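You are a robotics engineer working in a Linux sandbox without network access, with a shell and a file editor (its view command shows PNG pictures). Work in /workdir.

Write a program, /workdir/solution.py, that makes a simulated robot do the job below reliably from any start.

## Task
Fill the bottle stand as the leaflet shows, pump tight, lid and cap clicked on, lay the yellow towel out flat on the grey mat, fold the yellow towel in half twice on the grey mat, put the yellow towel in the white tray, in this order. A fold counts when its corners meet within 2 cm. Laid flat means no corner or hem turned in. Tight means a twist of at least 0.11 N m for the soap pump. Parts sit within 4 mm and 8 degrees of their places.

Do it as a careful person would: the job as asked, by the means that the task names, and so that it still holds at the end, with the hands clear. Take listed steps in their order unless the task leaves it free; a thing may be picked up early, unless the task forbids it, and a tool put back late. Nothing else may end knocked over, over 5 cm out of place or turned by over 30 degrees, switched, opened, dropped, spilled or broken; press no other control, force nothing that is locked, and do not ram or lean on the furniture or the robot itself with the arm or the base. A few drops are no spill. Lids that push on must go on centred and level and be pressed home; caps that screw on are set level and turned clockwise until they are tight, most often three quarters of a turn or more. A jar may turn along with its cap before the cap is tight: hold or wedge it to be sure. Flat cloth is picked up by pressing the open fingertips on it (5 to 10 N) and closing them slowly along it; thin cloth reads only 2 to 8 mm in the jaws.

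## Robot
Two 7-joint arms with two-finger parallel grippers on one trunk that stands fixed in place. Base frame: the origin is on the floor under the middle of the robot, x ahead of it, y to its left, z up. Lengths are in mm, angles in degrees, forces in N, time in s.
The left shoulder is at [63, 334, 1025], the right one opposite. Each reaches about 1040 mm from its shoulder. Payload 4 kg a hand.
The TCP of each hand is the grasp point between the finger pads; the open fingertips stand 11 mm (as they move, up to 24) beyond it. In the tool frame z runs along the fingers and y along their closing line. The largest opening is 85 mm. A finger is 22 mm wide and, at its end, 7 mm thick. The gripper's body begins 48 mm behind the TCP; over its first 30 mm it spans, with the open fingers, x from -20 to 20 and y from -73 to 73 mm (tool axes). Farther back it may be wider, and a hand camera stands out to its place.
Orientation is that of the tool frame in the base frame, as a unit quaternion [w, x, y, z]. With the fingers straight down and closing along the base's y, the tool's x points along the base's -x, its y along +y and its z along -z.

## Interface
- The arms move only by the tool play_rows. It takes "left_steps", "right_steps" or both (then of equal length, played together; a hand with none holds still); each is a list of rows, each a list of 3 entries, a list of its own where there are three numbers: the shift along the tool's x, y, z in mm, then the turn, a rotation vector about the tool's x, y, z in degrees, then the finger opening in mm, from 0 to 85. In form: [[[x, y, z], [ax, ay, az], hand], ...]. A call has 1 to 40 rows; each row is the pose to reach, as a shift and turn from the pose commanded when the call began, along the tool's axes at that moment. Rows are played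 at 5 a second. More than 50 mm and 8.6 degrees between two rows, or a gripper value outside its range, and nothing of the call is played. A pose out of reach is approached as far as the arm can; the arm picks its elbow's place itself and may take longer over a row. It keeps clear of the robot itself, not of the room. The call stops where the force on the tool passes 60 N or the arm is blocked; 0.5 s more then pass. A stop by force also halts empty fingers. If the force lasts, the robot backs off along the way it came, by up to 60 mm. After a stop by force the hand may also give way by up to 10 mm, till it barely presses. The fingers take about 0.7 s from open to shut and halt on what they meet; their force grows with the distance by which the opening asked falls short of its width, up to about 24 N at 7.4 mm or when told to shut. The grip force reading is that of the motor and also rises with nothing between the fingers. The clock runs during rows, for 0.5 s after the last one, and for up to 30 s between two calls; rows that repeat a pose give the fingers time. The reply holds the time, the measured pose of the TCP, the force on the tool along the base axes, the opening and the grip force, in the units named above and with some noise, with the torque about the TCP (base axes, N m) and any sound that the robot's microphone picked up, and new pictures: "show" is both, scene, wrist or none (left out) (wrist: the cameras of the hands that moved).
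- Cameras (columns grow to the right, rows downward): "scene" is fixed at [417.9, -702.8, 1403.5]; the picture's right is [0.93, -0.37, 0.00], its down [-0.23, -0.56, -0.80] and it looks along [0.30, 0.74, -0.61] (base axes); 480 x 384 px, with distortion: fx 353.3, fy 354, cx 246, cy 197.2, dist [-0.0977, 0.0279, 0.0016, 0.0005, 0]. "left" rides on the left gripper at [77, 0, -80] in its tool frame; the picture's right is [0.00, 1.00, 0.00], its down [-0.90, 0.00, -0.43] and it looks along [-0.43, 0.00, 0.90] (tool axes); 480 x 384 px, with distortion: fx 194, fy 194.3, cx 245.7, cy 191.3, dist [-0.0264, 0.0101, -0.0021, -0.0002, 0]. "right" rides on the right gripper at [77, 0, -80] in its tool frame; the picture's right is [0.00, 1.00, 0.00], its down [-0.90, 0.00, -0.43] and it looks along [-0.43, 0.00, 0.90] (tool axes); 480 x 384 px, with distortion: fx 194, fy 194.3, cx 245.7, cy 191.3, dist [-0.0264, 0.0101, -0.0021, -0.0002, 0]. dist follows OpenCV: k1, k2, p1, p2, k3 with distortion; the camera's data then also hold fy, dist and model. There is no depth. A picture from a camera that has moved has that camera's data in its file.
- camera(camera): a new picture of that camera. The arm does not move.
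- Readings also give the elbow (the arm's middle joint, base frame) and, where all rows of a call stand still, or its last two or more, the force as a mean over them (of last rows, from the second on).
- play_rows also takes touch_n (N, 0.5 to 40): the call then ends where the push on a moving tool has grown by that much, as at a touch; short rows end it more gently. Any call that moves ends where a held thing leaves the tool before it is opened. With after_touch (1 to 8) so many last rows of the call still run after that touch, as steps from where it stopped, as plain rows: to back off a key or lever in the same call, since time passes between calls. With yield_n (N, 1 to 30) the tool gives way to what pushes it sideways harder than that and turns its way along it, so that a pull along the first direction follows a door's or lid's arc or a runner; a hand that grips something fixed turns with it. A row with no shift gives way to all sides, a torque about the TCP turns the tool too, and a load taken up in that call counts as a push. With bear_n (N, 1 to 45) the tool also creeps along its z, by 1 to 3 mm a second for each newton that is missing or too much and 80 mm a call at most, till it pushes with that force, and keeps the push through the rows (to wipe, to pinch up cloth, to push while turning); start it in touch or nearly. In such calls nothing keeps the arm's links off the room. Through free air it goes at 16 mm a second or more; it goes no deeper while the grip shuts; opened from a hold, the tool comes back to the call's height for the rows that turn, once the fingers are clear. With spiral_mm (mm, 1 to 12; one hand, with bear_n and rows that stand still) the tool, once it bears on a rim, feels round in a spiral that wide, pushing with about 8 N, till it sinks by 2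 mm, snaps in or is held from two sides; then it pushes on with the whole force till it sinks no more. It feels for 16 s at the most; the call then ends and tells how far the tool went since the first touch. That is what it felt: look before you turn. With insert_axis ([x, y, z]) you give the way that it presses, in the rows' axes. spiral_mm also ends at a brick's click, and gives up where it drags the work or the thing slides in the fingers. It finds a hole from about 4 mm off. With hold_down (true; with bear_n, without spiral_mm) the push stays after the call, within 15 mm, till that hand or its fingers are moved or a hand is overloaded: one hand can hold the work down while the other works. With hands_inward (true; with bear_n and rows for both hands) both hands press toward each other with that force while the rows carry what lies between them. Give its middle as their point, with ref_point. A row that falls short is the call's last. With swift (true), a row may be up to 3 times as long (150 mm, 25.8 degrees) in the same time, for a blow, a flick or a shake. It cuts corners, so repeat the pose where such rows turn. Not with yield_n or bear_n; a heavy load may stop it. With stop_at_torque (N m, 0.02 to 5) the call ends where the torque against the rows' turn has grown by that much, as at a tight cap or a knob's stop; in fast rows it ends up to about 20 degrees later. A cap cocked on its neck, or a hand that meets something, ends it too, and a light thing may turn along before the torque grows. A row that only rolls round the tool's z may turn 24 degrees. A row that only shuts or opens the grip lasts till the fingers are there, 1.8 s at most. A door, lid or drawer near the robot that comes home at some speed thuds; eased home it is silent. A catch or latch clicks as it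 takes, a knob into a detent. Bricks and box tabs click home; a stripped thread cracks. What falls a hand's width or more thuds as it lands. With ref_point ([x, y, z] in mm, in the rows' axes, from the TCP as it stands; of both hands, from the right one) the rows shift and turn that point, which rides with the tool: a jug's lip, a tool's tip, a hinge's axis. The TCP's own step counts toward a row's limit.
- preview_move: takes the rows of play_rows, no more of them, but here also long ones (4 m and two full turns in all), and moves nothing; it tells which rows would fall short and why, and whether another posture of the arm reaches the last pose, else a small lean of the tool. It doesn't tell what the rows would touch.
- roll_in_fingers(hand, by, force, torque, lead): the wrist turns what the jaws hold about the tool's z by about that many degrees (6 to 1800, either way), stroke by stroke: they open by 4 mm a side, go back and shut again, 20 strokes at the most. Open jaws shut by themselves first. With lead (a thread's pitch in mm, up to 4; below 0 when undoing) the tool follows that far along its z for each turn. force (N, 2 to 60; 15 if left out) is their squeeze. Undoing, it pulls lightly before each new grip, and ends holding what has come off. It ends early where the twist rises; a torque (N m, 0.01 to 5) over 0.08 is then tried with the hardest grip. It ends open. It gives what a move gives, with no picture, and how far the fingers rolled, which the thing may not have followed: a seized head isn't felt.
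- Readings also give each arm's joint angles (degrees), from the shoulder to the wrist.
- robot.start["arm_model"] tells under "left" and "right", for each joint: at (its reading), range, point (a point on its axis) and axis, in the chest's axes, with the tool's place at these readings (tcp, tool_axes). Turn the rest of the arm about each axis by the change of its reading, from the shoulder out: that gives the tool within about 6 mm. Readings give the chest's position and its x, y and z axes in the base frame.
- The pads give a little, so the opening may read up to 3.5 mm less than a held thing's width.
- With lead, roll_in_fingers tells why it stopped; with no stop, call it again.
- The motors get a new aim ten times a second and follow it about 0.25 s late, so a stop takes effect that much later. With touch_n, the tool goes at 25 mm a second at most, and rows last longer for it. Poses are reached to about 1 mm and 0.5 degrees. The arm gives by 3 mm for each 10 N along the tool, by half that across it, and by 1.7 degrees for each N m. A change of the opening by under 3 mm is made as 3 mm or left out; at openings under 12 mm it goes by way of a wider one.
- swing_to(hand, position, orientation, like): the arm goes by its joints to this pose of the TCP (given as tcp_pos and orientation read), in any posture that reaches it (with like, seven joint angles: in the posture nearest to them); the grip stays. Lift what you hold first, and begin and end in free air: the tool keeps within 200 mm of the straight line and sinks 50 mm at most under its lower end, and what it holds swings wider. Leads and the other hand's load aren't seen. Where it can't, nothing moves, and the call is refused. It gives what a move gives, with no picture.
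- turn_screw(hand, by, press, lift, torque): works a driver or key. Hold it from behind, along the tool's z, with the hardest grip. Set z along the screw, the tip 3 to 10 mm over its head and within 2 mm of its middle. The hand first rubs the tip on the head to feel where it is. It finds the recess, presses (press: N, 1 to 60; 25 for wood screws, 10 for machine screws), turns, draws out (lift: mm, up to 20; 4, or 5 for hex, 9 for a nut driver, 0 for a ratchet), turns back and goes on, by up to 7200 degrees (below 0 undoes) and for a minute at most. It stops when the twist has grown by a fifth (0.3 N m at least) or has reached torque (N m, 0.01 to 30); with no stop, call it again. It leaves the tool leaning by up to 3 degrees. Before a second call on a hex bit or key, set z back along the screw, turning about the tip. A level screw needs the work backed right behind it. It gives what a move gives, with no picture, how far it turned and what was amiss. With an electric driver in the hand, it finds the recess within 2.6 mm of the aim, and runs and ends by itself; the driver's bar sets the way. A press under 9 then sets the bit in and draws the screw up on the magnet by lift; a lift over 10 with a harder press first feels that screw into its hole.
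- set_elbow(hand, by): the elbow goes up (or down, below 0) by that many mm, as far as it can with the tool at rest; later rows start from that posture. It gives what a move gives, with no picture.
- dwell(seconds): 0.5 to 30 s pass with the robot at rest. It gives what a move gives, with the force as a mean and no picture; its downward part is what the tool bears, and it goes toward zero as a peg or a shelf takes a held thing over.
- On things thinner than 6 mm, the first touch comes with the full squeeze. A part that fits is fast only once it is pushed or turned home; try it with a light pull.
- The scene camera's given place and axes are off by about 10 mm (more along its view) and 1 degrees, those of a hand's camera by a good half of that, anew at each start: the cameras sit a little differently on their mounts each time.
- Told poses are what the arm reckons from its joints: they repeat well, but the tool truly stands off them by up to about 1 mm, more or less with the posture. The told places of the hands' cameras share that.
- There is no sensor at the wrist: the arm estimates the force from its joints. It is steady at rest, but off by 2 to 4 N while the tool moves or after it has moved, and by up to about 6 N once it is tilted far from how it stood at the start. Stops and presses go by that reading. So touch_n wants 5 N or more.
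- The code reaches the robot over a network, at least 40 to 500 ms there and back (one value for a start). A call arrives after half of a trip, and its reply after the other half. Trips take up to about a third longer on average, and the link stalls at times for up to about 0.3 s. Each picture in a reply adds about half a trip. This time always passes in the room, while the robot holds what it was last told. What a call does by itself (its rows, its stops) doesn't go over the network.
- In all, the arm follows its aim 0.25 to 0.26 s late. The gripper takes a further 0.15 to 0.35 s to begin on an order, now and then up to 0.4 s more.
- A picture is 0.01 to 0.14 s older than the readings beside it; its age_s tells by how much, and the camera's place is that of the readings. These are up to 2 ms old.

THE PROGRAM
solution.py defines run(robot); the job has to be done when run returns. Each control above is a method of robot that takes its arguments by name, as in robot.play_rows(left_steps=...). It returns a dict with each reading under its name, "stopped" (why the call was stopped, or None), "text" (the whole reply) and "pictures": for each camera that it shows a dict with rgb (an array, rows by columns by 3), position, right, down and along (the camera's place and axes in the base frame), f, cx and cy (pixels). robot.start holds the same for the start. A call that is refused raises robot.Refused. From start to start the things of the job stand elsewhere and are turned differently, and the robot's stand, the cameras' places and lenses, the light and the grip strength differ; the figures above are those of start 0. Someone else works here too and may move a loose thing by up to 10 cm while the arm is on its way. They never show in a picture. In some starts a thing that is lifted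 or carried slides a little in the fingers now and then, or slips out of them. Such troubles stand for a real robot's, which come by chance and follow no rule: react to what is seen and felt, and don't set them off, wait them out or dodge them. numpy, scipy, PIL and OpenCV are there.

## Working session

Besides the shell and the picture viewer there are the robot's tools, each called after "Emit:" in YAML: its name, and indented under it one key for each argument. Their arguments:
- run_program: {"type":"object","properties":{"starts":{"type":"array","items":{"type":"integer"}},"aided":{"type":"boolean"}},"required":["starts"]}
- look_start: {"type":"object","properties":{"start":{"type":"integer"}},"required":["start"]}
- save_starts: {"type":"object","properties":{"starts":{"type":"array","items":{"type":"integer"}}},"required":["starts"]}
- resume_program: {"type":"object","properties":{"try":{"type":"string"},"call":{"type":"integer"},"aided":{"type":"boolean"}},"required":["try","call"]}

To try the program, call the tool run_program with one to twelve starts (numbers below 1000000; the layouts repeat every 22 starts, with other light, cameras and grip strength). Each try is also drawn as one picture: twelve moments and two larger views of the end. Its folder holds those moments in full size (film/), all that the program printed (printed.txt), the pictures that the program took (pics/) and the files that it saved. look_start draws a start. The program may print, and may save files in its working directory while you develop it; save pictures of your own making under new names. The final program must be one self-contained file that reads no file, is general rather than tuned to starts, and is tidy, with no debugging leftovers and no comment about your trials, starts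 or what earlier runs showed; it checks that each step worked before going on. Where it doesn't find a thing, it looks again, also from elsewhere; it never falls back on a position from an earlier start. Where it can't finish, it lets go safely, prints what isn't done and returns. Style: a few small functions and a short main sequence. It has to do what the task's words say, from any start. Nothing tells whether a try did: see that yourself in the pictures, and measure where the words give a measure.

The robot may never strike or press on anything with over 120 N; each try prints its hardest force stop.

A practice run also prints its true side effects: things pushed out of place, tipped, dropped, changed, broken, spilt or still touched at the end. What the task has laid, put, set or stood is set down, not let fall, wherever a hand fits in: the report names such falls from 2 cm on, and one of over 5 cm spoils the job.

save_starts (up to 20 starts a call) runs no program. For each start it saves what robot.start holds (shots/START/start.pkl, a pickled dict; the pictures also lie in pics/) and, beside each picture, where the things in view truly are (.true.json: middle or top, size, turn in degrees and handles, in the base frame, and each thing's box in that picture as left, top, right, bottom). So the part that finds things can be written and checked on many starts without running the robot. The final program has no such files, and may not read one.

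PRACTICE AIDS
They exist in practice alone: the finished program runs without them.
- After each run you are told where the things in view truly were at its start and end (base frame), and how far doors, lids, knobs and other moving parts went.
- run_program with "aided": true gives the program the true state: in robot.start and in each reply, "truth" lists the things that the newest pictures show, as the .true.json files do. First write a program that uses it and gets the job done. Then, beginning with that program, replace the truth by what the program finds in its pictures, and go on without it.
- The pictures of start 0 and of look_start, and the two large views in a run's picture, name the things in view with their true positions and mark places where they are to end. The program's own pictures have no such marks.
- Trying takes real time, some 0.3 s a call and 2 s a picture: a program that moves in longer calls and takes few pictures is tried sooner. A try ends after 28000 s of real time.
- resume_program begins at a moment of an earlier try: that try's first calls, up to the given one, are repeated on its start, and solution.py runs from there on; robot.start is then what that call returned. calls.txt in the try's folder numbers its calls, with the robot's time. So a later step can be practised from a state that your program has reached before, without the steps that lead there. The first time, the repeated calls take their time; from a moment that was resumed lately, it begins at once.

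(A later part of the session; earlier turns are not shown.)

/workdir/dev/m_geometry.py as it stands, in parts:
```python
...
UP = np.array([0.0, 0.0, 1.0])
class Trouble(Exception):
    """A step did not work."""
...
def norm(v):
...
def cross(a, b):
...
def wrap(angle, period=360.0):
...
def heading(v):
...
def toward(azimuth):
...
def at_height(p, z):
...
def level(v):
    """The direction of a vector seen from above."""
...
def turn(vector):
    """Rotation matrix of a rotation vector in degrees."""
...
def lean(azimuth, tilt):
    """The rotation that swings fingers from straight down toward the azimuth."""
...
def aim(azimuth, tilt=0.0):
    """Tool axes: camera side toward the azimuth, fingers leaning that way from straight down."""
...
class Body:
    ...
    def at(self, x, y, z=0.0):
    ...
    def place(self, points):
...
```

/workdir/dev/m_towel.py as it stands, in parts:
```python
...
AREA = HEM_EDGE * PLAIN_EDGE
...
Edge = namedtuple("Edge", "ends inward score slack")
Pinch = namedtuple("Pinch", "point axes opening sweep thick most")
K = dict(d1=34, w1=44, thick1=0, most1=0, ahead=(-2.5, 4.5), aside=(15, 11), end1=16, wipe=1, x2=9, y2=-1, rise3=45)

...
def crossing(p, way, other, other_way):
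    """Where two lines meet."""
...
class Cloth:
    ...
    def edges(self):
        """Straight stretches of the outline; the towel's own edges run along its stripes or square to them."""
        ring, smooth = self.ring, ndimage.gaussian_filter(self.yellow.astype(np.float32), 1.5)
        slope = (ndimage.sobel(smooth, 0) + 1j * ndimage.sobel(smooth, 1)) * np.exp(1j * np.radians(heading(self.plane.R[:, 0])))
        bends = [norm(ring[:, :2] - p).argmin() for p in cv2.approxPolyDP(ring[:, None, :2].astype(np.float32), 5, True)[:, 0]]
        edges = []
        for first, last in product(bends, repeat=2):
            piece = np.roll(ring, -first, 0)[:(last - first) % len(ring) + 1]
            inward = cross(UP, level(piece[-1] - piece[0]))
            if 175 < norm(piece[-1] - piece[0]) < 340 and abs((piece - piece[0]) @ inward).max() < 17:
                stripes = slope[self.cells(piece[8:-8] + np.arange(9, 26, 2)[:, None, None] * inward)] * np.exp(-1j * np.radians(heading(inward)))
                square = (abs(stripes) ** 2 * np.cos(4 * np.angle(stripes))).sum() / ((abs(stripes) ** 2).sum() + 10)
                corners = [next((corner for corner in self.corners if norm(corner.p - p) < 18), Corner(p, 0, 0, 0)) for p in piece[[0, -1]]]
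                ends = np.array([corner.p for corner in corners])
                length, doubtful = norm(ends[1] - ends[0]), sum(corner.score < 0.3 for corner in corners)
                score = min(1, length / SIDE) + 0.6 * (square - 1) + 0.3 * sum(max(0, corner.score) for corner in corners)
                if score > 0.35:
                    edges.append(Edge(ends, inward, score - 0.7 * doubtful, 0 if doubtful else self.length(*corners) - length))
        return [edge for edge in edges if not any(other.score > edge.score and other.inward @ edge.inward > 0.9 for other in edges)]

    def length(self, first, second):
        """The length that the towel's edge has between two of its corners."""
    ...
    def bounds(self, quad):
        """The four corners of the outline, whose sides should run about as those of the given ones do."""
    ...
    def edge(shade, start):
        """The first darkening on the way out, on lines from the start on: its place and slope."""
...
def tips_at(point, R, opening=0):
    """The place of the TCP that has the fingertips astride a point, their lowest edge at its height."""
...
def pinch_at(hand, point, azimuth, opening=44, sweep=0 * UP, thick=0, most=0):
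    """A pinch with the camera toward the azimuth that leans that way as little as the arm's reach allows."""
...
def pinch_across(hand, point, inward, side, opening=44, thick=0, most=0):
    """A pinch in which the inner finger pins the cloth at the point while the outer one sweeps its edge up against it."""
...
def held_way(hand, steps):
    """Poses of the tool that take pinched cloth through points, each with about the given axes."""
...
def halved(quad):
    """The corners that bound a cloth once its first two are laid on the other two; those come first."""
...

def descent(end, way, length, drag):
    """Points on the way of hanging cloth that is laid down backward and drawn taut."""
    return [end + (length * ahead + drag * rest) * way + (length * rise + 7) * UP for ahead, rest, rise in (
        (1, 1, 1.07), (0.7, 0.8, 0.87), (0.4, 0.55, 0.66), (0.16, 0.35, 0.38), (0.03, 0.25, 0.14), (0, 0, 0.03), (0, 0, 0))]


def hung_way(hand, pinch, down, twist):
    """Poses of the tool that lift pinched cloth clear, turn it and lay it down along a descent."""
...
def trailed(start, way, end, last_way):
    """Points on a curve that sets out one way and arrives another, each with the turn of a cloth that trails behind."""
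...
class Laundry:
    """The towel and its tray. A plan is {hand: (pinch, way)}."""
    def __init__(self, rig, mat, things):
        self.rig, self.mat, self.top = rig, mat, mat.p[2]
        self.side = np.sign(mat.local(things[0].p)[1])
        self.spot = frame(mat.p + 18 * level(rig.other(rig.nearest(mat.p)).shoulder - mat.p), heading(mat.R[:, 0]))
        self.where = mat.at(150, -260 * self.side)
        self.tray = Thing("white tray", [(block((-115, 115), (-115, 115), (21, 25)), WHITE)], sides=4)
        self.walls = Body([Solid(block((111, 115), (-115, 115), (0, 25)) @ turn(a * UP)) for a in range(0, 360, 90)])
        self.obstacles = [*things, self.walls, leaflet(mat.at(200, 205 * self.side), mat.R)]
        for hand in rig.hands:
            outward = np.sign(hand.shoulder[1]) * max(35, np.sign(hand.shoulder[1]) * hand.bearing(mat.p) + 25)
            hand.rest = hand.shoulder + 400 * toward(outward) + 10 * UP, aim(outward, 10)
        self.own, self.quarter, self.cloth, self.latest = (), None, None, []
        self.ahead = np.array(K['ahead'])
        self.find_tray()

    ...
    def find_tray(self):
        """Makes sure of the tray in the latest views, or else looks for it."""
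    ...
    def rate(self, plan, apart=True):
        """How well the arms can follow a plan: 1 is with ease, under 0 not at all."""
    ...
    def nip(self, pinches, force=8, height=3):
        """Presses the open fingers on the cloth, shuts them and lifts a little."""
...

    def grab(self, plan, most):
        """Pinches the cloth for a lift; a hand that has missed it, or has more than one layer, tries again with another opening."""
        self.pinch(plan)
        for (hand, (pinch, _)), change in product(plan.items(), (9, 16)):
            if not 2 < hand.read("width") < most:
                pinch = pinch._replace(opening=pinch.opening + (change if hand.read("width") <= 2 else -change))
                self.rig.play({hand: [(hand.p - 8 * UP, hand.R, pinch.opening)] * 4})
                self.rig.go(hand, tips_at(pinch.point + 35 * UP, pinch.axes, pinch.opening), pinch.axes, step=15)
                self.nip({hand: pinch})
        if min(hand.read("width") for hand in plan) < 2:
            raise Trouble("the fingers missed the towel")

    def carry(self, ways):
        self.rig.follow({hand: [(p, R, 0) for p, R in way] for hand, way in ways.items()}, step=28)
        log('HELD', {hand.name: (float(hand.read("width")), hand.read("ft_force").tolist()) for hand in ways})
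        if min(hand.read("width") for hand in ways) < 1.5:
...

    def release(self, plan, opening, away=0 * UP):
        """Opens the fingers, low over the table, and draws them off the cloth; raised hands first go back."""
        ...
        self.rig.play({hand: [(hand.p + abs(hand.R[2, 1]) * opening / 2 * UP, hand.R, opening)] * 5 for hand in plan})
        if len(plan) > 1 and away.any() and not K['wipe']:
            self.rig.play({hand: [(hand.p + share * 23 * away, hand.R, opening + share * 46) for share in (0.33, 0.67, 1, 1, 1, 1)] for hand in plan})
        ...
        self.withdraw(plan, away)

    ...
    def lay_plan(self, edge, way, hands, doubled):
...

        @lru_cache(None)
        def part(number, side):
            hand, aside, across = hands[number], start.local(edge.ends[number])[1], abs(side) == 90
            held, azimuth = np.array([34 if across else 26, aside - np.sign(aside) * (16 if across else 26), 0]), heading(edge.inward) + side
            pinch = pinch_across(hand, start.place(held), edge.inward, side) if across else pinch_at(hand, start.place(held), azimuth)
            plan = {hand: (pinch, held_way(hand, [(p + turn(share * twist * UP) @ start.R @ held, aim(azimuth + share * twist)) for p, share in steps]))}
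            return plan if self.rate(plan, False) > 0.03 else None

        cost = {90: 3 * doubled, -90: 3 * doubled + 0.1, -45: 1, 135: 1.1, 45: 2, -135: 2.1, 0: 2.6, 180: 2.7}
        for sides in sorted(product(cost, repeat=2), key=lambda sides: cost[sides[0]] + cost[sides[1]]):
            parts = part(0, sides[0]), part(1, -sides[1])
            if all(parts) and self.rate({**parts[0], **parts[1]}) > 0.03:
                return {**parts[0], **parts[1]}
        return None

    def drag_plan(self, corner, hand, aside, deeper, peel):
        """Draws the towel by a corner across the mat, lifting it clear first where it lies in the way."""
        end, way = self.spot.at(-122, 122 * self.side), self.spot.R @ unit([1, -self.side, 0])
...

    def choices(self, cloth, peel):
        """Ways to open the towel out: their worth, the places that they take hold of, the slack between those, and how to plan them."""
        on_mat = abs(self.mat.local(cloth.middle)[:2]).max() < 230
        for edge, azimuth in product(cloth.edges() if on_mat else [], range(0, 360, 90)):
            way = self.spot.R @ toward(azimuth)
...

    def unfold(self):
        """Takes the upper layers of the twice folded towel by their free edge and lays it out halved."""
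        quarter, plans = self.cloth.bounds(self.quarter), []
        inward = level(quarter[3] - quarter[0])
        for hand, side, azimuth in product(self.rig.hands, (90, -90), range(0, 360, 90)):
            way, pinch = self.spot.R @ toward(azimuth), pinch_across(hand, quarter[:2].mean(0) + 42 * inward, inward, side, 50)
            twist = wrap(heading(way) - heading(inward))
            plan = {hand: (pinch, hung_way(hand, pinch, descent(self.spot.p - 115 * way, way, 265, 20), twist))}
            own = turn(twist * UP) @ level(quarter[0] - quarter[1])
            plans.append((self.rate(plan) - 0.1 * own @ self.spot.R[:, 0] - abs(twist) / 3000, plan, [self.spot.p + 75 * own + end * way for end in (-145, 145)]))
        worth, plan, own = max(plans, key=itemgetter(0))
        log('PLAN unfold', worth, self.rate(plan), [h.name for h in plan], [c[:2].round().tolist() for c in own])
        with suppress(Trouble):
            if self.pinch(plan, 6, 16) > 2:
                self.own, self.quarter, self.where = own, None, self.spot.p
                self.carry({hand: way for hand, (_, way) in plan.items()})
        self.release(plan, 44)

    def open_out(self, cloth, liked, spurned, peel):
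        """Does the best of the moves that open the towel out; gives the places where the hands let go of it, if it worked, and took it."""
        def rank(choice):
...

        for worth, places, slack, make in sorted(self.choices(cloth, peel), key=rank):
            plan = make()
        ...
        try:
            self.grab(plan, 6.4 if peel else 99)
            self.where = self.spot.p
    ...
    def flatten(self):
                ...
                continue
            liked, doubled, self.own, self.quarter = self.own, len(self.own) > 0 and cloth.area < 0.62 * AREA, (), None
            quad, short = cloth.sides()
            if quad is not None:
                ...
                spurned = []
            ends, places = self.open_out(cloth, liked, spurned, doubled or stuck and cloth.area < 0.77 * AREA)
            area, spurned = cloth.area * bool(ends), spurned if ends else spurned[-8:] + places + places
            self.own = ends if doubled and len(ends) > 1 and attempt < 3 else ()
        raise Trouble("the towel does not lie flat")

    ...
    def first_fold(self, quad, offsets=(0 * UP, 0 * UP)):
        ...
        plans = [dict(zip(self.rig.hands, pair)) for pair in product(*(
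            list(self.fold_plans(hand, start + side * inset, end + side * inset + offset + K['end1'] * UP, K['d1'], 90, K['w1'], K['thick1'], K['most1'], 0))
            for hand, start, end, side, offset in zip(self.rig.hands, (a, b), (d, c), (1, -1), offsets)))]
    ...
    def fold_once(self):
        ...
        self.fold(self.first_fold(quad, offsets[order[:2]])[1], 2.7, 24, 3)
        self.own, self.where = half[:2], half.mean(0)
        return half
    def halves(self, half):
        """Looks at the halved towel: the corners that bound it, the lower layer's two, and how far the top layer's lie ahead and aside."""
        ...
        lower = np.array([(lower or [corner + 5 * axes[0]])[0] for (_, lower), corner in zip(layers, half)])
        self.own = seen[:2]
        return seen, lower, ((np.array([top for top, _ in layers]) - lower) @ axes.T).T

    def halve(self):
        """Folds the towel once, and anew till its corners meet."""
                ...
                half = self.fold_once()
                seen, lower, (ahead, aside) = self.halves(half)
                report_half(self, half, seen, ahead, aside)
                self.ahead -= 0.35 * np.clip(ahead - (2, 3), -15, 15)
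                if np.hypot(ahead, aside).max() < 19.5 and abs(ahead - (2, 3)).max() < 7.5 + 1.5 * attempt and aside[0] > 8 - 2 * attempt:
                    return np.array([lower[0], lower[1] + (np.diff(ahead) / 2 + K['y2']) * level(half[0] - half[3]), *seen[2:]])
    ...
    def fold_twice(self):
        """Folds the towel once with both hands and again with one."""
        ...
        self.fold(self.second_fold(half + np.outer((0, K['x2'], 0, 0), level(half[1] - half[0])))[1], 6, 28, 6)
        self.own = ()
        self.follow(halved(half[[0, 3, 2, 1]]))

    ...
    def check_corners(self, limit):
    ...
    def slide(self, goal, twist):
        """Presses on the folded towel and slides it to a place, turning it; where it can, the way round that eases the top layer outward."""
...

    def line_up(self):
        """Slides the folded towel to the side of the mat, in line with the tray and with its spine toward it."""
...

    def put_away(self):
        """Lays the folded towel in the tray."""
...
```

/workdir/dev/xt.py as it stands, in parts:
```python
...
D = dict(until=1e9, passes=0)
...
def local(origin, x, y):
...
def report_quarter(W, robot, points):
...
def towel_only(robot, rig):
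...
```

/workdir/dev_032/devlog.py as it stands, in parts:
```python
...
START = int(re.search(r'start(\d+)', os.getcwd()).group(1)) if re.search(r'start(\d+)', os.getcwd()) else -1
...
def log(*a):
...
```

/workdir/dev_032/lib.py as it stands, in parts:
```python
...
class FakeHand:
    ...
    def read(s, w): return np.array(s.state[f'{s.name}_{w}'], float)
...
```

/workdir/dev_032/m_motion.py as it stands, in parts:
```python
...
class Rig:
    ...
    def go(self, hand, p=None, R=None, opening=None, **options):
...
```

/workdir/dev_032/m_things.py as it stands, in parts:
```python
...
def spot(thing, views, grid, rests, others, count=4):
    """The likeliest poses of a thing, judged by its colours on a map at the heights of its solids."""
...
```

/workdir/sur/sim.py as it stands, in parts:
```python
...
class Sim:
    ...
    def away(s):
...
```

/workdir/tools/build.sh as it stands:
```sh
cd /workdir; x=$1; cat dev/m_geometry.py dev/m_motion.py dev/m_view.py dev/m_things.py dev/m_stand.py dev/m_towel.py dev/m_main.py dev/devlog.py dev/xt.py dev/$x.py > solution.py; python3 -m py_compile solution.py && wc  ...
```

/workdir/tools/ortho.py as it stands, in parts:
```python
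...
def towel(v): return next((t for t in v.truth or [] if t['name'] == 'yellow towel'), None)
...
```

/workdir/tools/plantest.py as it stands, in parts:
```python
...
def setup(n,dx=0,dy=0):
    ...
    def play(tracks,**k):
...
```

View /workdir/viz/a.png

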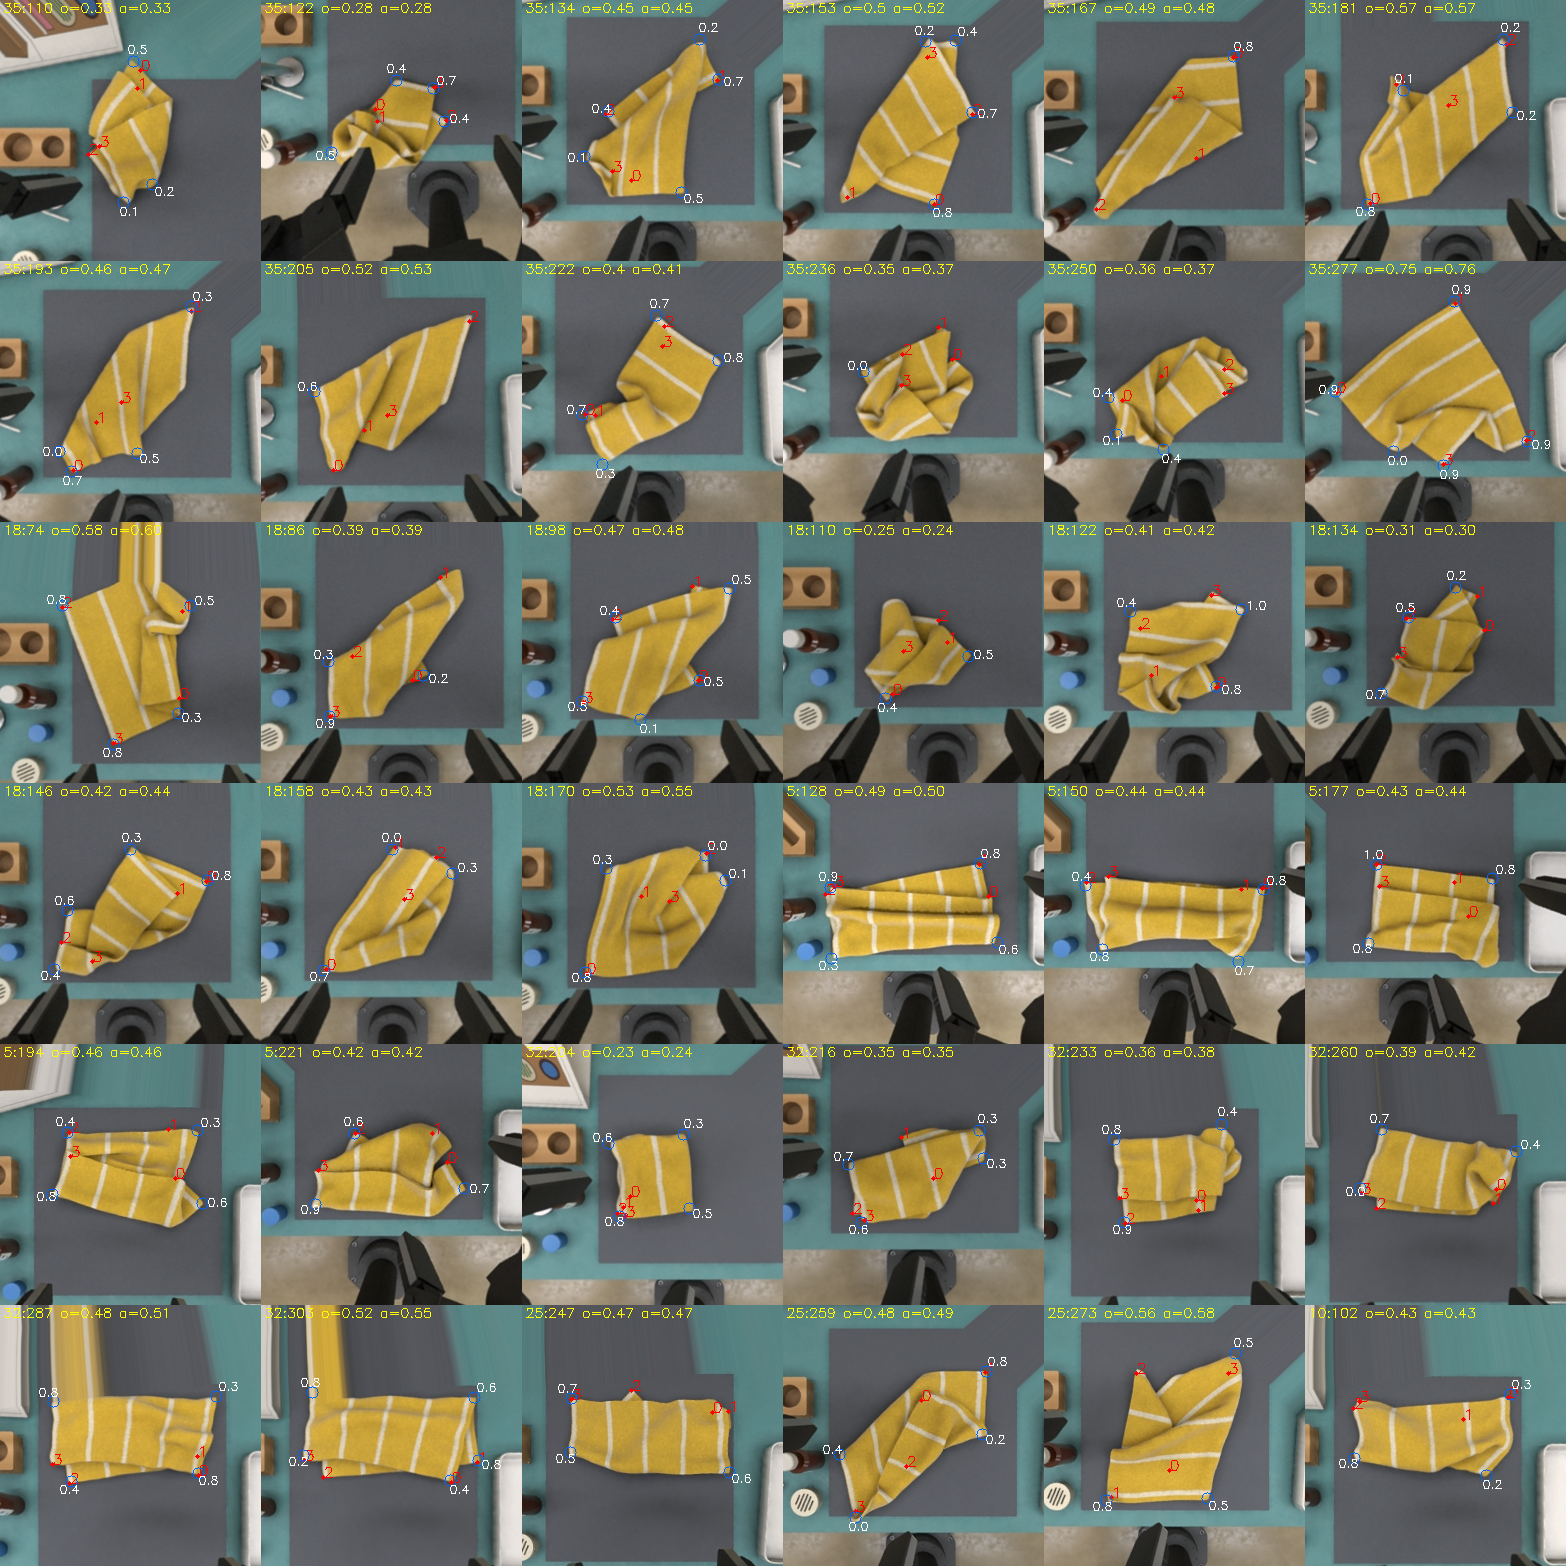

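```bash
cd /workdir; for s in 5 10 25 21; do echo == $s; grep -h "^PLAN lay\|^SEEN" runs/034_start$s/log.txt | cut -c1-200 | awk '/^SEEN/{s=$0} /^PLAN/{print substr(s,1,80); print "   " $0}' | sed -n 1,8p; done
```

```text
== 5
SEEN 50 0.79 0.80 [[563, -243], [759, -251], [830, 13], [542, 64]] [(0.97, 1), (
   PLAN lay 2.49 0.4 [[541.0, 63.0], [564.0, -245.0]] [('left', 94, True, [584.0, 38.0, 775.0]), ('right', -86, True, [584.0, -240.0, 775.0])]
SEEN 101 0.52 0.53 [[846, -250], [837, -266], [851, 49], [843, 61]] [(0.73, 7), 
   PLAN lay 2.45 0.38 [[703.0, 65.0], [701.0, -266.0]] [('left', -45, False, [576.0, 38.0, 775.0]), ('right', 45, False, [576.0, -240.0, 775.0])]
SEEN 128 0.49 0.50 [[642, -241], [707, -223], [647, 85], [662, 68]] [(0.84, 2), 
   PLAN lay 2.27 0.4 [[520.0, 76.0], [550.0, -246.0]] [('left', -40, False, [576.0, 35.0, 775.0]), ('right', 50, False, [576.0, -236.0, 775.0])]
SEEN 150 0.44 0.44 [[652, -277], [651, -234], [664, 75], [676, 31]] [(0.86, 2), 
   PLAN lay 0.96 0.08 [[532.0, 43.0], [556.0, -150.0]] [('left', 52, False, [576.0, -30.0, 775.0]), ('right', -128, False, [576.0, -172.0, 775.0])]
== 10
SEEN 85 0.51 0.51 [[854, -75], [860, -66], [828, 244], [827, 233]] [(0.79, 3), (
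   PLAN lay 2.23 0.18 [[856.0, -79.0], [832.0, 242.0]] [('right', -40, False, [818.0, -56.0, 774.0]), ('left', 50, False, [820.0, 217.0, 775.0])]
SEEN 102 0.43 0.43 [[858, -71], [814, 18], [836, 238], [850, 227]] [(0.77, 100),
   PLAN lay 1.05 0.3 [[863.0, -73.0], [853.0, 240.0]] [('right', -134, False, [818.0, -52.0, 776.0]), ('left', -134, False, [820.0, 213.0, 775.0])]
SEEN 123 0.51 0.50 [[843, -84], [746, 63], [839, 233], [853, 224]] [(0.92, 107),
   PLAN lay 1.95 0.3 [[846.0, -87.0], [860.0, 227.0]] [('right', -138, False, [818.0, -52.0, 776.0]), ('left', -138, False, [820.0, 213.0, 775.0])]
SEEN 154 0.57 0.58 [[848, -77], [621, 75], [843, 234], [864, 227]] [(0.86, 2), (
   PLAN lay 2.16 0.27 [[854.0, -75.0], [864.0, 225.0]] [('right', -138, False, [817.0, -46.0, 776.0]), ('left', -138, False, [820.0, 206.0, 775.0])]
== 25
SEEN 85 0.51 0.52 [[842, -70], [850, -62], [823, 252], [825, 239]] [(0.89, 141),
   PLAN lay 2.22 0.32 [[851.0, -77.0], [832.0, 246.0]] [('right', -133, False, [818.0, -57.0, 777.0]), ('left', -133, False, [820.0, 218.0, 776.0])]
SEEN 135 0.52 0.51 [[862, -76], [852, -81], [840, 218], [850, 230]] [(0.72, 7), 
   PLAN lay 1.83 0.3 [[863.0, -84.0], [849.0, 225.0]] [('right', -134, False, [818.0, -50.0, 777.0]), ('left', -134, False, [820.0, 211.0, 776.0])]
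SEEN 162 0.88 0.90 [[620, -116], [845, -88], [864, 214], [571, 195]] [(0.86, 1),
   PLAN lay 2.52 0.4 [[572.0, 196.0], [622.0, -115.0]] [('left', 99, True, [583.0, 223.0, 775.0]), ('right', -81, True, [583.0, -60.0, 775.0])]
SEEN 179 0.98 1.01 [[539, -58], [810, -96], [864, 214], [571, 247]] [(0.87, 6), 
   PLAN lay 2.51 0.4 [[573.0, 249.0], [540.0, -57.0]] [('left', 84, True, [583.0, 219.0, 775.0]), ('right', -96, True, [583.0, -57.0, 775.0])]
== 21
SEEN 36 0.78 0.80 [[293, -502], [430, -656], [664, -513], [495, -274]] [(0.94, 4
   PLAN lay 2.26 0.26 [[495.0, -271.0], [294.0, -502.0]] [('left', -86, False, [310.0, -484.0, 773.0]), ('right', -131, True, [506.0, -676.0, 775.0])]
SEEN 53 0.98 1.00 [[492, -699], [693, -488], [446, -288], [259, -503]] [(0.96, 1
   PLAN lay 2.29 0.25 [[255.0, -503.0], [494.0, -701.0]] [('left', -85, False, [308.0, -483.0, 776.0]), ('right', -40, True, [508.0, -677.0, 775.0])]
SEEN 70 0.99 1.02 [[499, -709], [692, -490], [450, -284], [266, -507]] [(0.94, 1
   PLAN lay 2.24 0.29 [[450.0, -283.0], [267.0, -507.0]] [('left', -129, True, [315.0, -478.0, 776.0]), ('right', -129, True, [500.0, -669.0, 775.0])]
SEEN 144 0.53 0.54 [[538, -345], [332, -545], [349, -536], [581, -370]] [(0.88, 
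   PLAN lay 2.21 0.27 [[538.0, -345.0], [335.0, -547.0]] [('left', -90, False, [316.0, -490.0, 773.0]), ('right', 0, False, [487.0, -667.0, 775.0])]
```

```bash
cd /workdir; cp -r dev dev_034; python3 - <<'E'
import re
p='dev/m_towel.py'; s=open(p).read()
def rep(a,b,n=1):
    global s
    assert s.count(a)>=1,a
    s=s.replace(a,b) if n==0 else s.replace(a,b,n)
def between(a,b,new):
    global s
    i=s.index(a); j=s.index(b,i); s=s[:i]+new+s[j:]
rep("K = dict(d1=34, w1=44, thick1=0, most1=0, ahead=(-2.5, 4.5), aside=(15, 11), end1=16, wipe=1, x2=9, y2=-1, rise3=45)",
    "K = dict(ahead=(-4, 10), want=(0, 5), aside=(16, 6), x2=3, y2=4.5, rise3=45, pu=42, pv=42, arrive=0.8)")
rep("0 if doubtful else self.length(*corners) - length))","45 if doubtful else self.length(*corners) - length))")
rep("self.own, self.quarter, self.cloth, self.latest = (), None, None, []","self.half, self.quarter, self.cloth, self.latest = None, None, None, []")
rep("self.ahead = np.array(K['ahead'])","self.ahead = np.array(K['ahead'], float)")
between("    def grab(self, plan, most):","    def carry(", '''    def grab(self, plan, least=2, most=99, force=8, height=3):
        """Pinches the cloth for a lift; a hand that holds too little or too much tries again with another opening or slant."""
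        self.pinch(plan, force, height)
        for hand, (pinch, _) in plan.items():
            for _ in range(3):
                thin = hand.read("width") <= least
                if not thin and hand.read("width") < most - 1.4 * (not pinch.sweep.any()):
                    break
                if pinch.sweep.any():
                    slant = min(0, pinch.most + (2 if thin else -2.5))
                    pinch = pinch._replace(axes=lean(heading(pinch.sweep), slant - pinch.most) @ pinch.axes, most=slant, opening=pinch.opening + 6 * thin)
                else:
                    pinch = pinch._replace(opening=max(28, pinch.opening + (9 if thin else -8)))
                self.rig.play({hand: [(hand.p - 8 * UP, hand.R, pinch.opening)] * 4})
                self.rig.go(hand, tips_at(pinch.point + 40 * UP, pinch.axes, pinch.opening), pinch.axes, step=15)
                self.nip({hand: pinch}, force, height)
        if min(hand.read("width") for hand in plan) < 2:
            raise Trouble("the fingers missed the towel")

''')
rep("if len(plan) > 1 and away.any() and not K['wipe']:","if len(plan) > 1 and away.any():")
between("        @lru_cache(None)\n        def part(","        for sides in sorted(product(cost", '''        @lru_cache(None)
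        def part(number, side):
            hand, aside, azimuth = hands[number], start.local(edge.ends[number])[1], heading(edge.inward) + side
            across, sideways, along = abs(side) == 90, doubled and side % 180 == 0, -np.sign(aside) * start.R[:, 1]
            depth, inset = (34, 16) if across else (24, 40) if sideways else (26, 26)
            held = np.array([depth, aside - np.sign(aside) * inset, 0])
            if across:
                pinch = pinch_across(hand, start.place(held), edge.inward, side, most=-2 * doubled)
            elif sideways:
                pinch = pinch_across(hand, start.place(held), along, azimuth - heading(along), 50, most=-2)
            else:
                pinch = pinch_at(hand, start.place(held), azimuth)
            plan = {hand: (pinch, held_way(hand, [(p + turn(share * twist * UP) @ start.R @ held, aim(azimuth + share * twist)) for p, share in steps]))}
            return plan if self.rate(plan, False) > 0.03 else None

        cost = {90: 0.5 * doubled, -90: 0.5 * doubled + 0.1, -45: 1, 135: 1.1, 45: 2, -135: 2.1, 0: 2.6 * (not doubled), 180: 2.6 * (not doubled) + 0.1}
''')
rep("def choices(self, cloth, peel):","def choices(self, cloth, known, peel):")
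rep("product(cloth.edges() if on_mat else [], range(0, 360, 90))","product(known + cloth.edges() if on_mat else [], range(0, 360, 90))")
between("    def unfold(self):","    def open_out(", '''    def unfold(self):
        """Takes the upper layers of the twice folded towel by their free edge and lays it out halved."""
        quarter, plans = self.cloth.bounds(self.quarter), []
        inward = level(quarter[3] - quarter[0])
        for hand, side, azimuth in product(self.rig.hands, (90, -90), range(0, 360, 90)):
            way, pinch = self.spot.R @ toward(azimuth), pinch_across(hand, quarter[:2].mean(0) + 42 * inward, inward, side, 52, most=-3)
            twist = wrap(heading(way) - heading(inward))
            plan = {hand: (pinch, hung_way(hand, pinch, descent(self.spot.p - 115 * way, way, 265, 20), twist))}
            own = turn(twist * UP) @ level(quarter[0] - quarter[1])
            laid = np.array([self.spot.p + 75 * across * own + 150 * along * way for across, along in ((1, -1), (1, 1), (-1, 1), (-1, -1))])
            plans.append((self.rate(plan) - 0.1 * own @ self.spot.R[:, 0] - abs(twist) / 3000, plan, laid))
        worth, plan, laid = max(plans, key=itemgetter(0))
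        log('PLAN unfold', worth, self.rate(plan), [h.name for h in plan], [c[:2].round().tolist() for c in laid[:2]])
        with suppress(Trouble):
            self.grab(plan, 5.3, 11, 6, 16)
            self.half, self.quarter, self.where = laid, halved(laid[[1, 2, 3, 0]]), self.spot.p
            self.carry({hand: way for hand, (_, way) in plan.items()})
        self.release(plan, 44)

''')
rep("def open_out(self, cloth, liked, spurned, peel):","def open_out(self, cloth, known, liked, spurned, peel):")
rep("sorted(self.choices(cloth, peel), key=rank)","sorted(self.choices(cloth, known, peel), key=rank)")
rep("self.grab(plan, 6.4 if peel else 99)","self.grab(plan, most=6.4 if peel else 99)")
rep("            liked, doubled, self.own, self.quarter = self.own, len(self.own) > 0 and cloth.area < 0.62 * AREA, (), None\n",
"""            doubled, liked = self.half is not None and 0.42 < cloth.area / AREA < 0.62, ()
            known, self.half, self.quarter = [free_edge(cloth.bounds(self.half))] if doubled else [], None, None
""")
rep("self.open_out(cloth, liked, spurned,","self.open_out(cloth, known, liked, spurned,")
rep("            self.own = ends if doubled and len(ends) > 1 and attempt < 3 else ()\n",
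"""            if doubled and len(ends) > 1 and attempt < 2:
                self.half = np.array([*ends, *(p + 150 * level(self.spot.p - np.mean(ends, 0)) for p in ends[::-1])])
""")
rep('''def descent(end''','''def free_edge(half):
    """The edge between the first two corners that bound the halved towel."""
    ends = half[:2] if cross(half[1] - half[0], half[3] - half[0])[2] > 0 else half[1::-1]
    return Edge(ends, cross(UP, level(ends[1] - ends[0])), 3, 0)


def descent(end''')
rep("offset + K['end1'] * UP, K['d1'], 90, K['w1'], K['thick1'], K['most1'], 0))","offset + 14 * UP, 34, 90, 44, 0, 0, 0))")
rep("self.own, self.where = half[:2], half.mean(0)","self.half, self.where = half, half.mean(0)")
between("        self.own = seen[:2]\n","    def halve(", '''        ahead, aside = ((np.array([top for top, _ in layers]) - lower) @ axes.T).T
        excess = 2 * (norm(seen[:2] - seen[:1:-1]) - norm(half[:2] - half[:1:-1]))
        return seen, lower, np.where((excess > 12) & (ahead > 0), np.maximum(ahead, excess), ahead), aside

''')
rep("seen, lower, (ahead, aside) = self.halves(half)","seen, lower, ahead, aside = self.halves(half)")
rep("np.clip(ahead - (2, 3), -15, 15)","np.clip(ahead - K['want'], -15, 15)")
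rep("abs(ahead - (2, 3)).max() < 7.5 + 1.5 * attempt and aside[0] > 8 - 2 * attempt","abs(ahead - K['want']).max() < 10 + attempt and aside[0] > 6 - 2 * attempt")
rep("        self.own = ()\n","        self.half = None\n")
between("    def line_up(self):","    def put_away(", '''    def handle(self):
        """Where to take the folded towel: by the corner where all its layers join. Also the way to pull, and its angle from the first fold's side."""
        _, crease_end, heart, spine_end = self.quarter
        point = at_height(heart + K['pu'] * level(spine_end - heart) + K['pv'] * level(crease_end - heart), self.top + 7)
        pull = level(point - self.quarter.mean(0))
        return point, pull, wrap(heading(pull) - heading(heart - spine_end))

    def line_up(self):
        """Slides the folded towel to the side of the mat, its handle toward the tray; gives the way in which it is to arrive there."""
        for attempt in range(3):
            self.find_tray()
            _, pull, slant = self.handle()
            into = min((self.tray.R @ toward(azimuth) for azimuth in range(0, 360, 90)), key=lambda way: self.side * way @ self.mat.R[:, 1])
            run_up = crossing(at_height(self.tray.p, self.top), turn(slant / 2 * UP) @ into, self.mat.at(0, -70 * self.side), self.mat.R[:, 0])
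            goal, twist = self.mat.at(np.clip(self.mat.local(run_up)[0], -85, -20), -70 * self.side), wrap(heading(into) - heading(pull))
            if attempt == 2 or abs(twist) < 20 and norm((self.quarter.mean(0) - goal)[:2]) < 45:
                return turn(K['arrive'] * slant * UP) @ into
            self.slide(goal, twist)
            report_quarter(self, None)

    def lift_plans(self, arrival):
        """Plans that take the folded towel by its handle and trail it over the rim into the tray, each with its twist."""
        point, pull, _ = self.handle()
        end = at_height(self.tray.p + ((point - self.quarter.mean(0)) @ pull + 3) * arrival, self.top + 7)
        course = trailed(point, pull, end, arrival)
        for hand, side in product(self.rig.hands, (0, 180)):
            steps = [(p + min(K['rise3'], 15 + norm(p - point), 0.9 * norm(p - end)) * UP, aim(heading(pull) + side + twist)) for p, twist in course]
            yield {hand: (pinch_at(hand, point, heading(pull) + side, 85), held_way(hand, steps))}, course[-1][1]

''')
open(p,'w').write(s)
E
cat > dev/x23.py <<'E'

LIFTS = dict(X=dict(pu=42, pv=42, rise3=45), H=dict(pu=42, pv=42, rise3=90), C=dict(pu=16, pv=75, rise3=60), D=dict(pu=18, pv=48, rise3=60, arrive=1.0))
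TOWELS = (3, 10, 13, 18, 21, 5, 8, 16, 25, 32, 35, 54)
def trials(self):
    for k in range(4):
        D['v'] = 'XHCD'[(TOWELS.index(START) + 2 * k + k // 2) % 4]; K.update({'arrive': 0.8, **LIFTS[D['v']]})
        try:
            self.fold_twice(); self.check_corners(40); self.put_away(); self.check_corners(99)
        except Trouble as trouble:
            log('TROUBLE', trouble)
        if self.rig.reply['time_s'] > D['until'] - 60: raise TimeoutError
Laundry.do_towel = trials
def job(robot, rig):
    D['until'] = 500
    towel_only(robot, rig)
E
cat tools/plantest.py
```

```text
import sys,time,types; sys.path.insert(0,'/workdir/tools')
from ortho import *
ns['log']=lambda *a: print('   ',*a) if a[0][:4] in('PLAN','TROU','UNHA') else None
for k in 'seen before half quarter tray pass'.split(): ns['report_'+k]=lambda *a: None
globals().update(ns)
def setup(n,dx=0,dy=0):
    s,T=shot(n); rig=Rig(types.SimpleNamespace(start=s))
    mat=frame(T['grey mat']['top'],T['grey mat']['yaw']+90); face_away(mat,90)
    things=make_things(); stand,soap,jar,gargle,cap,lid,pump,holder=things
    stand.p=at_height(mat.at(45,323),740); stand.R=mat.R
    for t,o in ((soap,(0,65,6)),(jar,(0,-2.5,6)),(gargle,(0,-69,6)),(cap,(0,-69,74)),(pump,(0,65,95))): t.p=stand.place(np.array(o,float)); t.R=mat.R
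    Laundry.find_tray=lambda s: None; W=Laundry(rig,mat,[stand,soap,jar,gargle,cap,pump]); W.walls.p=W.tray.p=at_height(T['white tray']['top'],740); W.walls.R=W.tray.R=turn(T['white tray']['yaw']*UP)
    def play(tracks,**k):
        for h,t in tracks.items(): h.p,h.R,h.opening=t[-1]
    def fly(h,p,R,o,z): h.p,h.R=p,R
    rig.play,rig.fly=play,fly
    for h in rig.hands: h.read=lambda what: np.float64(6.2) if what=='width' else np.zeros(3); h.mount=np.ones(6)
    W.close_corner=lambda h,c: c
    quad=np.array([W.spot.at(a*146+dx,b*156+dy,3) for a,b in ((-1,-1),(1,-1),(1,1),(-1,1))])
    def see(height=3,above=0):
        W.cloth=types.SimpleNamespace(area=AREA*{3:1,8:.5,14:.25}[height],bounds=lambda q:q,sides=lambda:(quad,np.zeros(4))); return W.cloth
    W.see=see
    W.layers=lambda q,k,z:(q[k]+(12*level(q[1]-q[0]) if z==10 else 0),[q[k]])
    return W,T
if __name__=='__main__':
  K.update(thick1=4,most1=20)
  for n in (0,18,21,5):
    W,T=setup(n); print('START',n,W.tray.p,T['white tray']['yaw']); t0=time.time()
    W.do_towel(); print('    %.1f s'%(time.time()-t0), W.tray.local(W.quarter)[:,:2].round().tolist()); W.unfold()
```

```bash
cd /workdir; sh tools/build.sh x23; python3 - <<'E'
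s=open('tools/plantest.py').read()
i=s.index("if __name__")
s=s[:i]+'''if __name__=='__main__':
  for n in (0,18,21,5):
    W,T=setup(n); print('START',n,W.tray.p,T['white tray']['yaw']); t0=time.time()
    half=W.halve(); h0=W.half.copy()
    cl=types.SimpleNamespace(middle=h0.mean(0),edges=lambda:[],corners=[])
    W.open_out(cl,[free_edge(h0)],(),[],True)
    W.fold_twice(); q=W.quarter.copy(); print('   chir',np.sign(cross(q[0]-q[1],q[0]-q[3])[2]),W.mat.local(q)[:,:2].round().tolist())
    for v in sys.argv[1]:
        K.update({'arrive':0.8,**LIFTS[v]}); W.quarter=q.copy(); print('  ',v)
        try: W.put_away(); print('    %.1f s'%(time.time()-t0), W.tray.local(W.quarter)[:,:2].round().tolist())
        except Trouble as e: print(e)
    W.unfold(); h0=W.half.copy(); cl.middle=h0.mean(0); W.open_out(cl,[free_edge(h0)],(),[],True)
'''
open('tools/plantest.py','w').write(s)
E
head -12 tools/ortho.py | cut -c1-200; python3 tools/plantest.py XCD 2>&1 | grep -v "PLAN fold" | cut -c1-210
```

```text
2064 solution.py
import sys, glob, cv2, numpy as np
sys.path.insert(0, '/workdir/dev')
from lib import *
ns = load('geometry', 'motion', 'view', 'things', 'stand', 'towel'); ns['log'] = lambda *a: None
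def V(f):
    d = pk(f); return view_of(ns, f, d['mount'], d['gain'])
def pair(run, n):
    fs = sorted(glob.glob(f'/workdir/runs/{run}/v/*.pkl'), key=lambda f: int(f.split('/')[-1].split('_')[0])); i = next(k for k, f in enumerate(fs) if int(f.split('/')[-1].split('_')[0]) == n)
    return [V(f) for f in fs[i - 1:i + 1]]
def towel(v): return next((t for t in v.truth or [] if t['name'] == 'yellow towel'), None)
def scene(run, z=747):
    st = int(run.split('start')[1]) % 22; T = shot(st)[1]; tr = T['white tray']; m = T['grey mat']; m = m.get('centre') or m['top']
START 0 [ 632. -280.  740.] -87.0
    PLAN lay 3.9 0.3196172964589543 [[846.0, -76.0], [846.0, 236.0]] [('right', -179, True, [819.0, -39.0, 777.0]), ('left', 0, True, [822.0, 197.0, 777.0])]
   chir -1.0 [[135.0, -166.0], [-15.0, -166.0], [-15.0, -10.0], [133.0, -10.0]]
Traceback (most recent call last):
  File "/workdir/tools/plantest.py", line 33, in <module>
    K.update({'arrive':0.8,**LIFTS[v]}); W.quarter=q.copy(); print('  ',v)
                             ^^^^^
NameError: name 'LIFTS' is not defined
```

```bash
cd /workdir; sed -i "s/^if __name__=='__main__':/exec(open('\/workdir\/dev\/x23.py').read().split('\\\\n')[1])\nif __name__=='__main__':/" tools/plantest.py; python3 tools/plantest.py XCD 2>&1 | grep -v "PLAN fold" | sed -E 's/([0-9]\.[0-9]{2})[0-9]+/\1/g' | cut -c1-190
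```

```text
START 0 [ 632. -280.  740.] -87.0
    PLAN lay 3.9 0.31 [[846.0, -76.0], [846.0, 236.0]] [('right', -179, True, [819.0, -39.0, 777.0]), ('left', 0, True, [822.0, 197.0, 777.0])]
   chir -1.0 [[135.0, -166.0], [-15.0, -166.0], [-15.0, -10.0], [133.0, -10.0]]
   X
    PLAN slide 0.31 left 0 16 -219 -1.0 [10, 6, 2, 0, 0, 0]
    PLAN tray 0.4 right -87 0 -32 [602.0, -322.0, 775.0]
    5.2 s [[-95.0, 54.0], [50.0, 96.0], [93.0, -54.0], [-49.0, -95.0]]
   C
    PLAN slide 0.33 right 30 16 96 -1.0 [8, 4, 0, 0, 0, 0]
    PLAN tray 0.4 right -87 0 -3 [633.0, -342.0, 775.0]
    5.8 s [[-76.0, 78.0], [75.0, 78.0], [75.0, -78.0], [-74.0, -78.0]]
   D
    PLAN slide 0.33 right 0 16 121 -1.0 [10, 8, 6, 2, 2, 2]
    PLAN tray 0.4 right -87 0 -26 [604.0, -341.0, 775.0]
    6.4 s [[-79.0, 75.0], [71.0, 81.0], [78.0, -75.0], [-70.0, -81.0]]
    PLAN unfold 0.38 0.31 ['right'] [[625.0, 231.0], [625.0, -69.0]]
    PLAN lay 4.1 0.39 [[625.0, 231.0], [625.0, -69.0]] [('left', 0, True, [573.0, 190.0, 775.0]), ('right', 0, True, [573.0, -30.0, 775.0])]
START 18 [ 182. -719.  740.] -138.0
    PLAN lay 4.0 0.27 [[277.0, -504.0], [484.0, -711.0]] [('left', -90, False, [314.0, -489.0, 776.0]), ('right', 45, True, [476.0, -662.0, 775.0])]
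   chir -1.0 [[-163.0, -155.0], [-163.0, 5.0], [-17.0, 5.0], [-17.0, -153.0]]
   X
    PLAN slide 0.4 right 0 0 -144 -1.0 [0, 0, 0, 0, 0, 0]
    PLAN tray 0.4 right -138 0 -24 [131.0, -728.0, 775.0]
    5.6 s [[-98.0, 48.0], [57.0, 92.0], [96.0, -49.0], [-56.0, -92.0]]
   C
    PLAN slide 0.4 right 0 0 -185 -1.0 [0, 0, 0, 0, 0, 0]
    PLAN tray 0.4 right -138 0 1 [134.0, -765.0, 775.0]
    6.6 s [[-80.0, 74.0], [80.0, 72.0], [79.0, -74.0], [-79.0, -72.0]]
   D
    PLAN slide 0.4 right 0 0 -161 -1.0 [0, 0, 0, 0, 0, 0]
    PLAN tray 0.4 right -138 0 -19 [117.0, -743.0, 775.0]
    7.8 s [[-85.0, 68.0], [75.0, 78.0], [84.0, -68.0], [-74.0, -78.0]]
    PLAN unfold 0.45 0.38 ['right'] [[545.0, -337.0], [332.0, -549.0]]
    PLAN lay 3.85 0.27 [[545.0, -337.0], [332.0, -549.0]] [('left', -46, True, [319.0, -497.0, 774.0]), ('right', -45, True, [479.0, -665.0, 775.0])]
START 21 [ 197. -708.  740.] -137.0
    PLAN lay 4.0 0.27 [[277.0, -504.0], [484.0, -711.0]] [('left', -90, False, [314.0, -489.0, 776.0]), ('right', 45, True, [476.0, -662.0, 775.0])]
   chir -1.0 [[-163.0, -155.0], [-163.0, 5.0], [-17.0, 5.0], [-17.0, -153.0]]
   X
    PLAN slide 0.4 right 0 0 -143 -1.0 [0, 0, 0, 0, 0, 0]
    PLAN tray 0.4 right -137 0 -24 [146.0, -718.0, 775.0]
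    6.1 s [[-97.0, 49.0], [58.0, 91.0], [96.0, -49.0], [-57.0, -91.0]]
   C
    PLAN slide 0.4 right 0 0 -184 -1.0 [0, 0, 0, 0, 0, 0]
    PLAN tray 0.4 right -137 0 1 [149.0, -755.0, 775.0]
    7.4 s [[-80.0, 74.0], [80.0, 72.0], [79.0, -74.0], [-79.0, -72.0]]
   D
    PLAN slide 0.4 right 0 0 -160 -1.0 [0, 0, 0, 0, 0, 0]
    PLAN tray 0.4 right -137 0 -19 [132.0, -733.0, 775.0]
    8.7 s [[-84.0, 69.0], [76.0, 77.0], [83.0, -69.0], [-75.0, -77.0]]
    PLAN unfold 0.45 0.38 ['right'] [[545.0, -337.0], [332.0, -549.0]]
    PLAN lay 3.85 0.27 [[545.0, -337.0], [332.0, -549.0]] [('left', -46, True, [319.0, -497.0, 774.0]), ('right', -45, True, [479.0, -665.0, 775.0])]
START 5 [ 626. -435.  740.] -91.0
    PLAN lay 3.9 0.31 [[846.0, -256.0], [846.0, 56.0]] [('right', 0, True, [822.0, -217.0, 777.0]), ('left', 179, True, [819.0, 20.0, 777.0])]
   chir 1.0 [[136.0, 166.0], [-15.0, 166.0], [-15.0, 10.0], [133.0, 10.0]]
   X
    PLAN slide 0.35 right 30 12 41 1.0 [4, 0, 0, 0, 0, 0]
    PLAN tray 0.4 right -91 0 22 [657.0, -476.0, 775.0]
    5.0 s [[-102.0, -37.0], [33.0, -103.0], [101.0, 37.0], [-32.0, 102.0]]
   C
    PLAN slide 0.35 right 30 12 86 1.0 [4, 0, 0, 0, 0, 0]
    PLAN tray 0.4 right -91 0 1 [627.0, -497.0, 775.0]
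    5.7 s [[-78.0, -76.0], [73.0, -80.0], [77.0, 76.0], [-72.0, 80.0]]
   D
    PLAN slide 0.35 right 30 12 61 1.0 [4, 0, 0, 0, 0, 0]
    PLAN tray 0.4 right -91 0 17 [656.0, -495.0, 775.0]
    6.3 s [[-89.0, -62.0], [59.0, -91.0], [88.0, 63.0], [-58.0, 90.0]]
    PLAN unfold 0.45 0.38 ['right'] [[625.0, -251.0], [625.0, 49.0]]
    PLAN lay 4.1 0.39 [[625.0, 49.0], [625.0, -251.0]] [('left', 0, True, [573.0, 10.0, 775.0]), ('right', 0, True, [573.0, -210.0, 775.0])]
```

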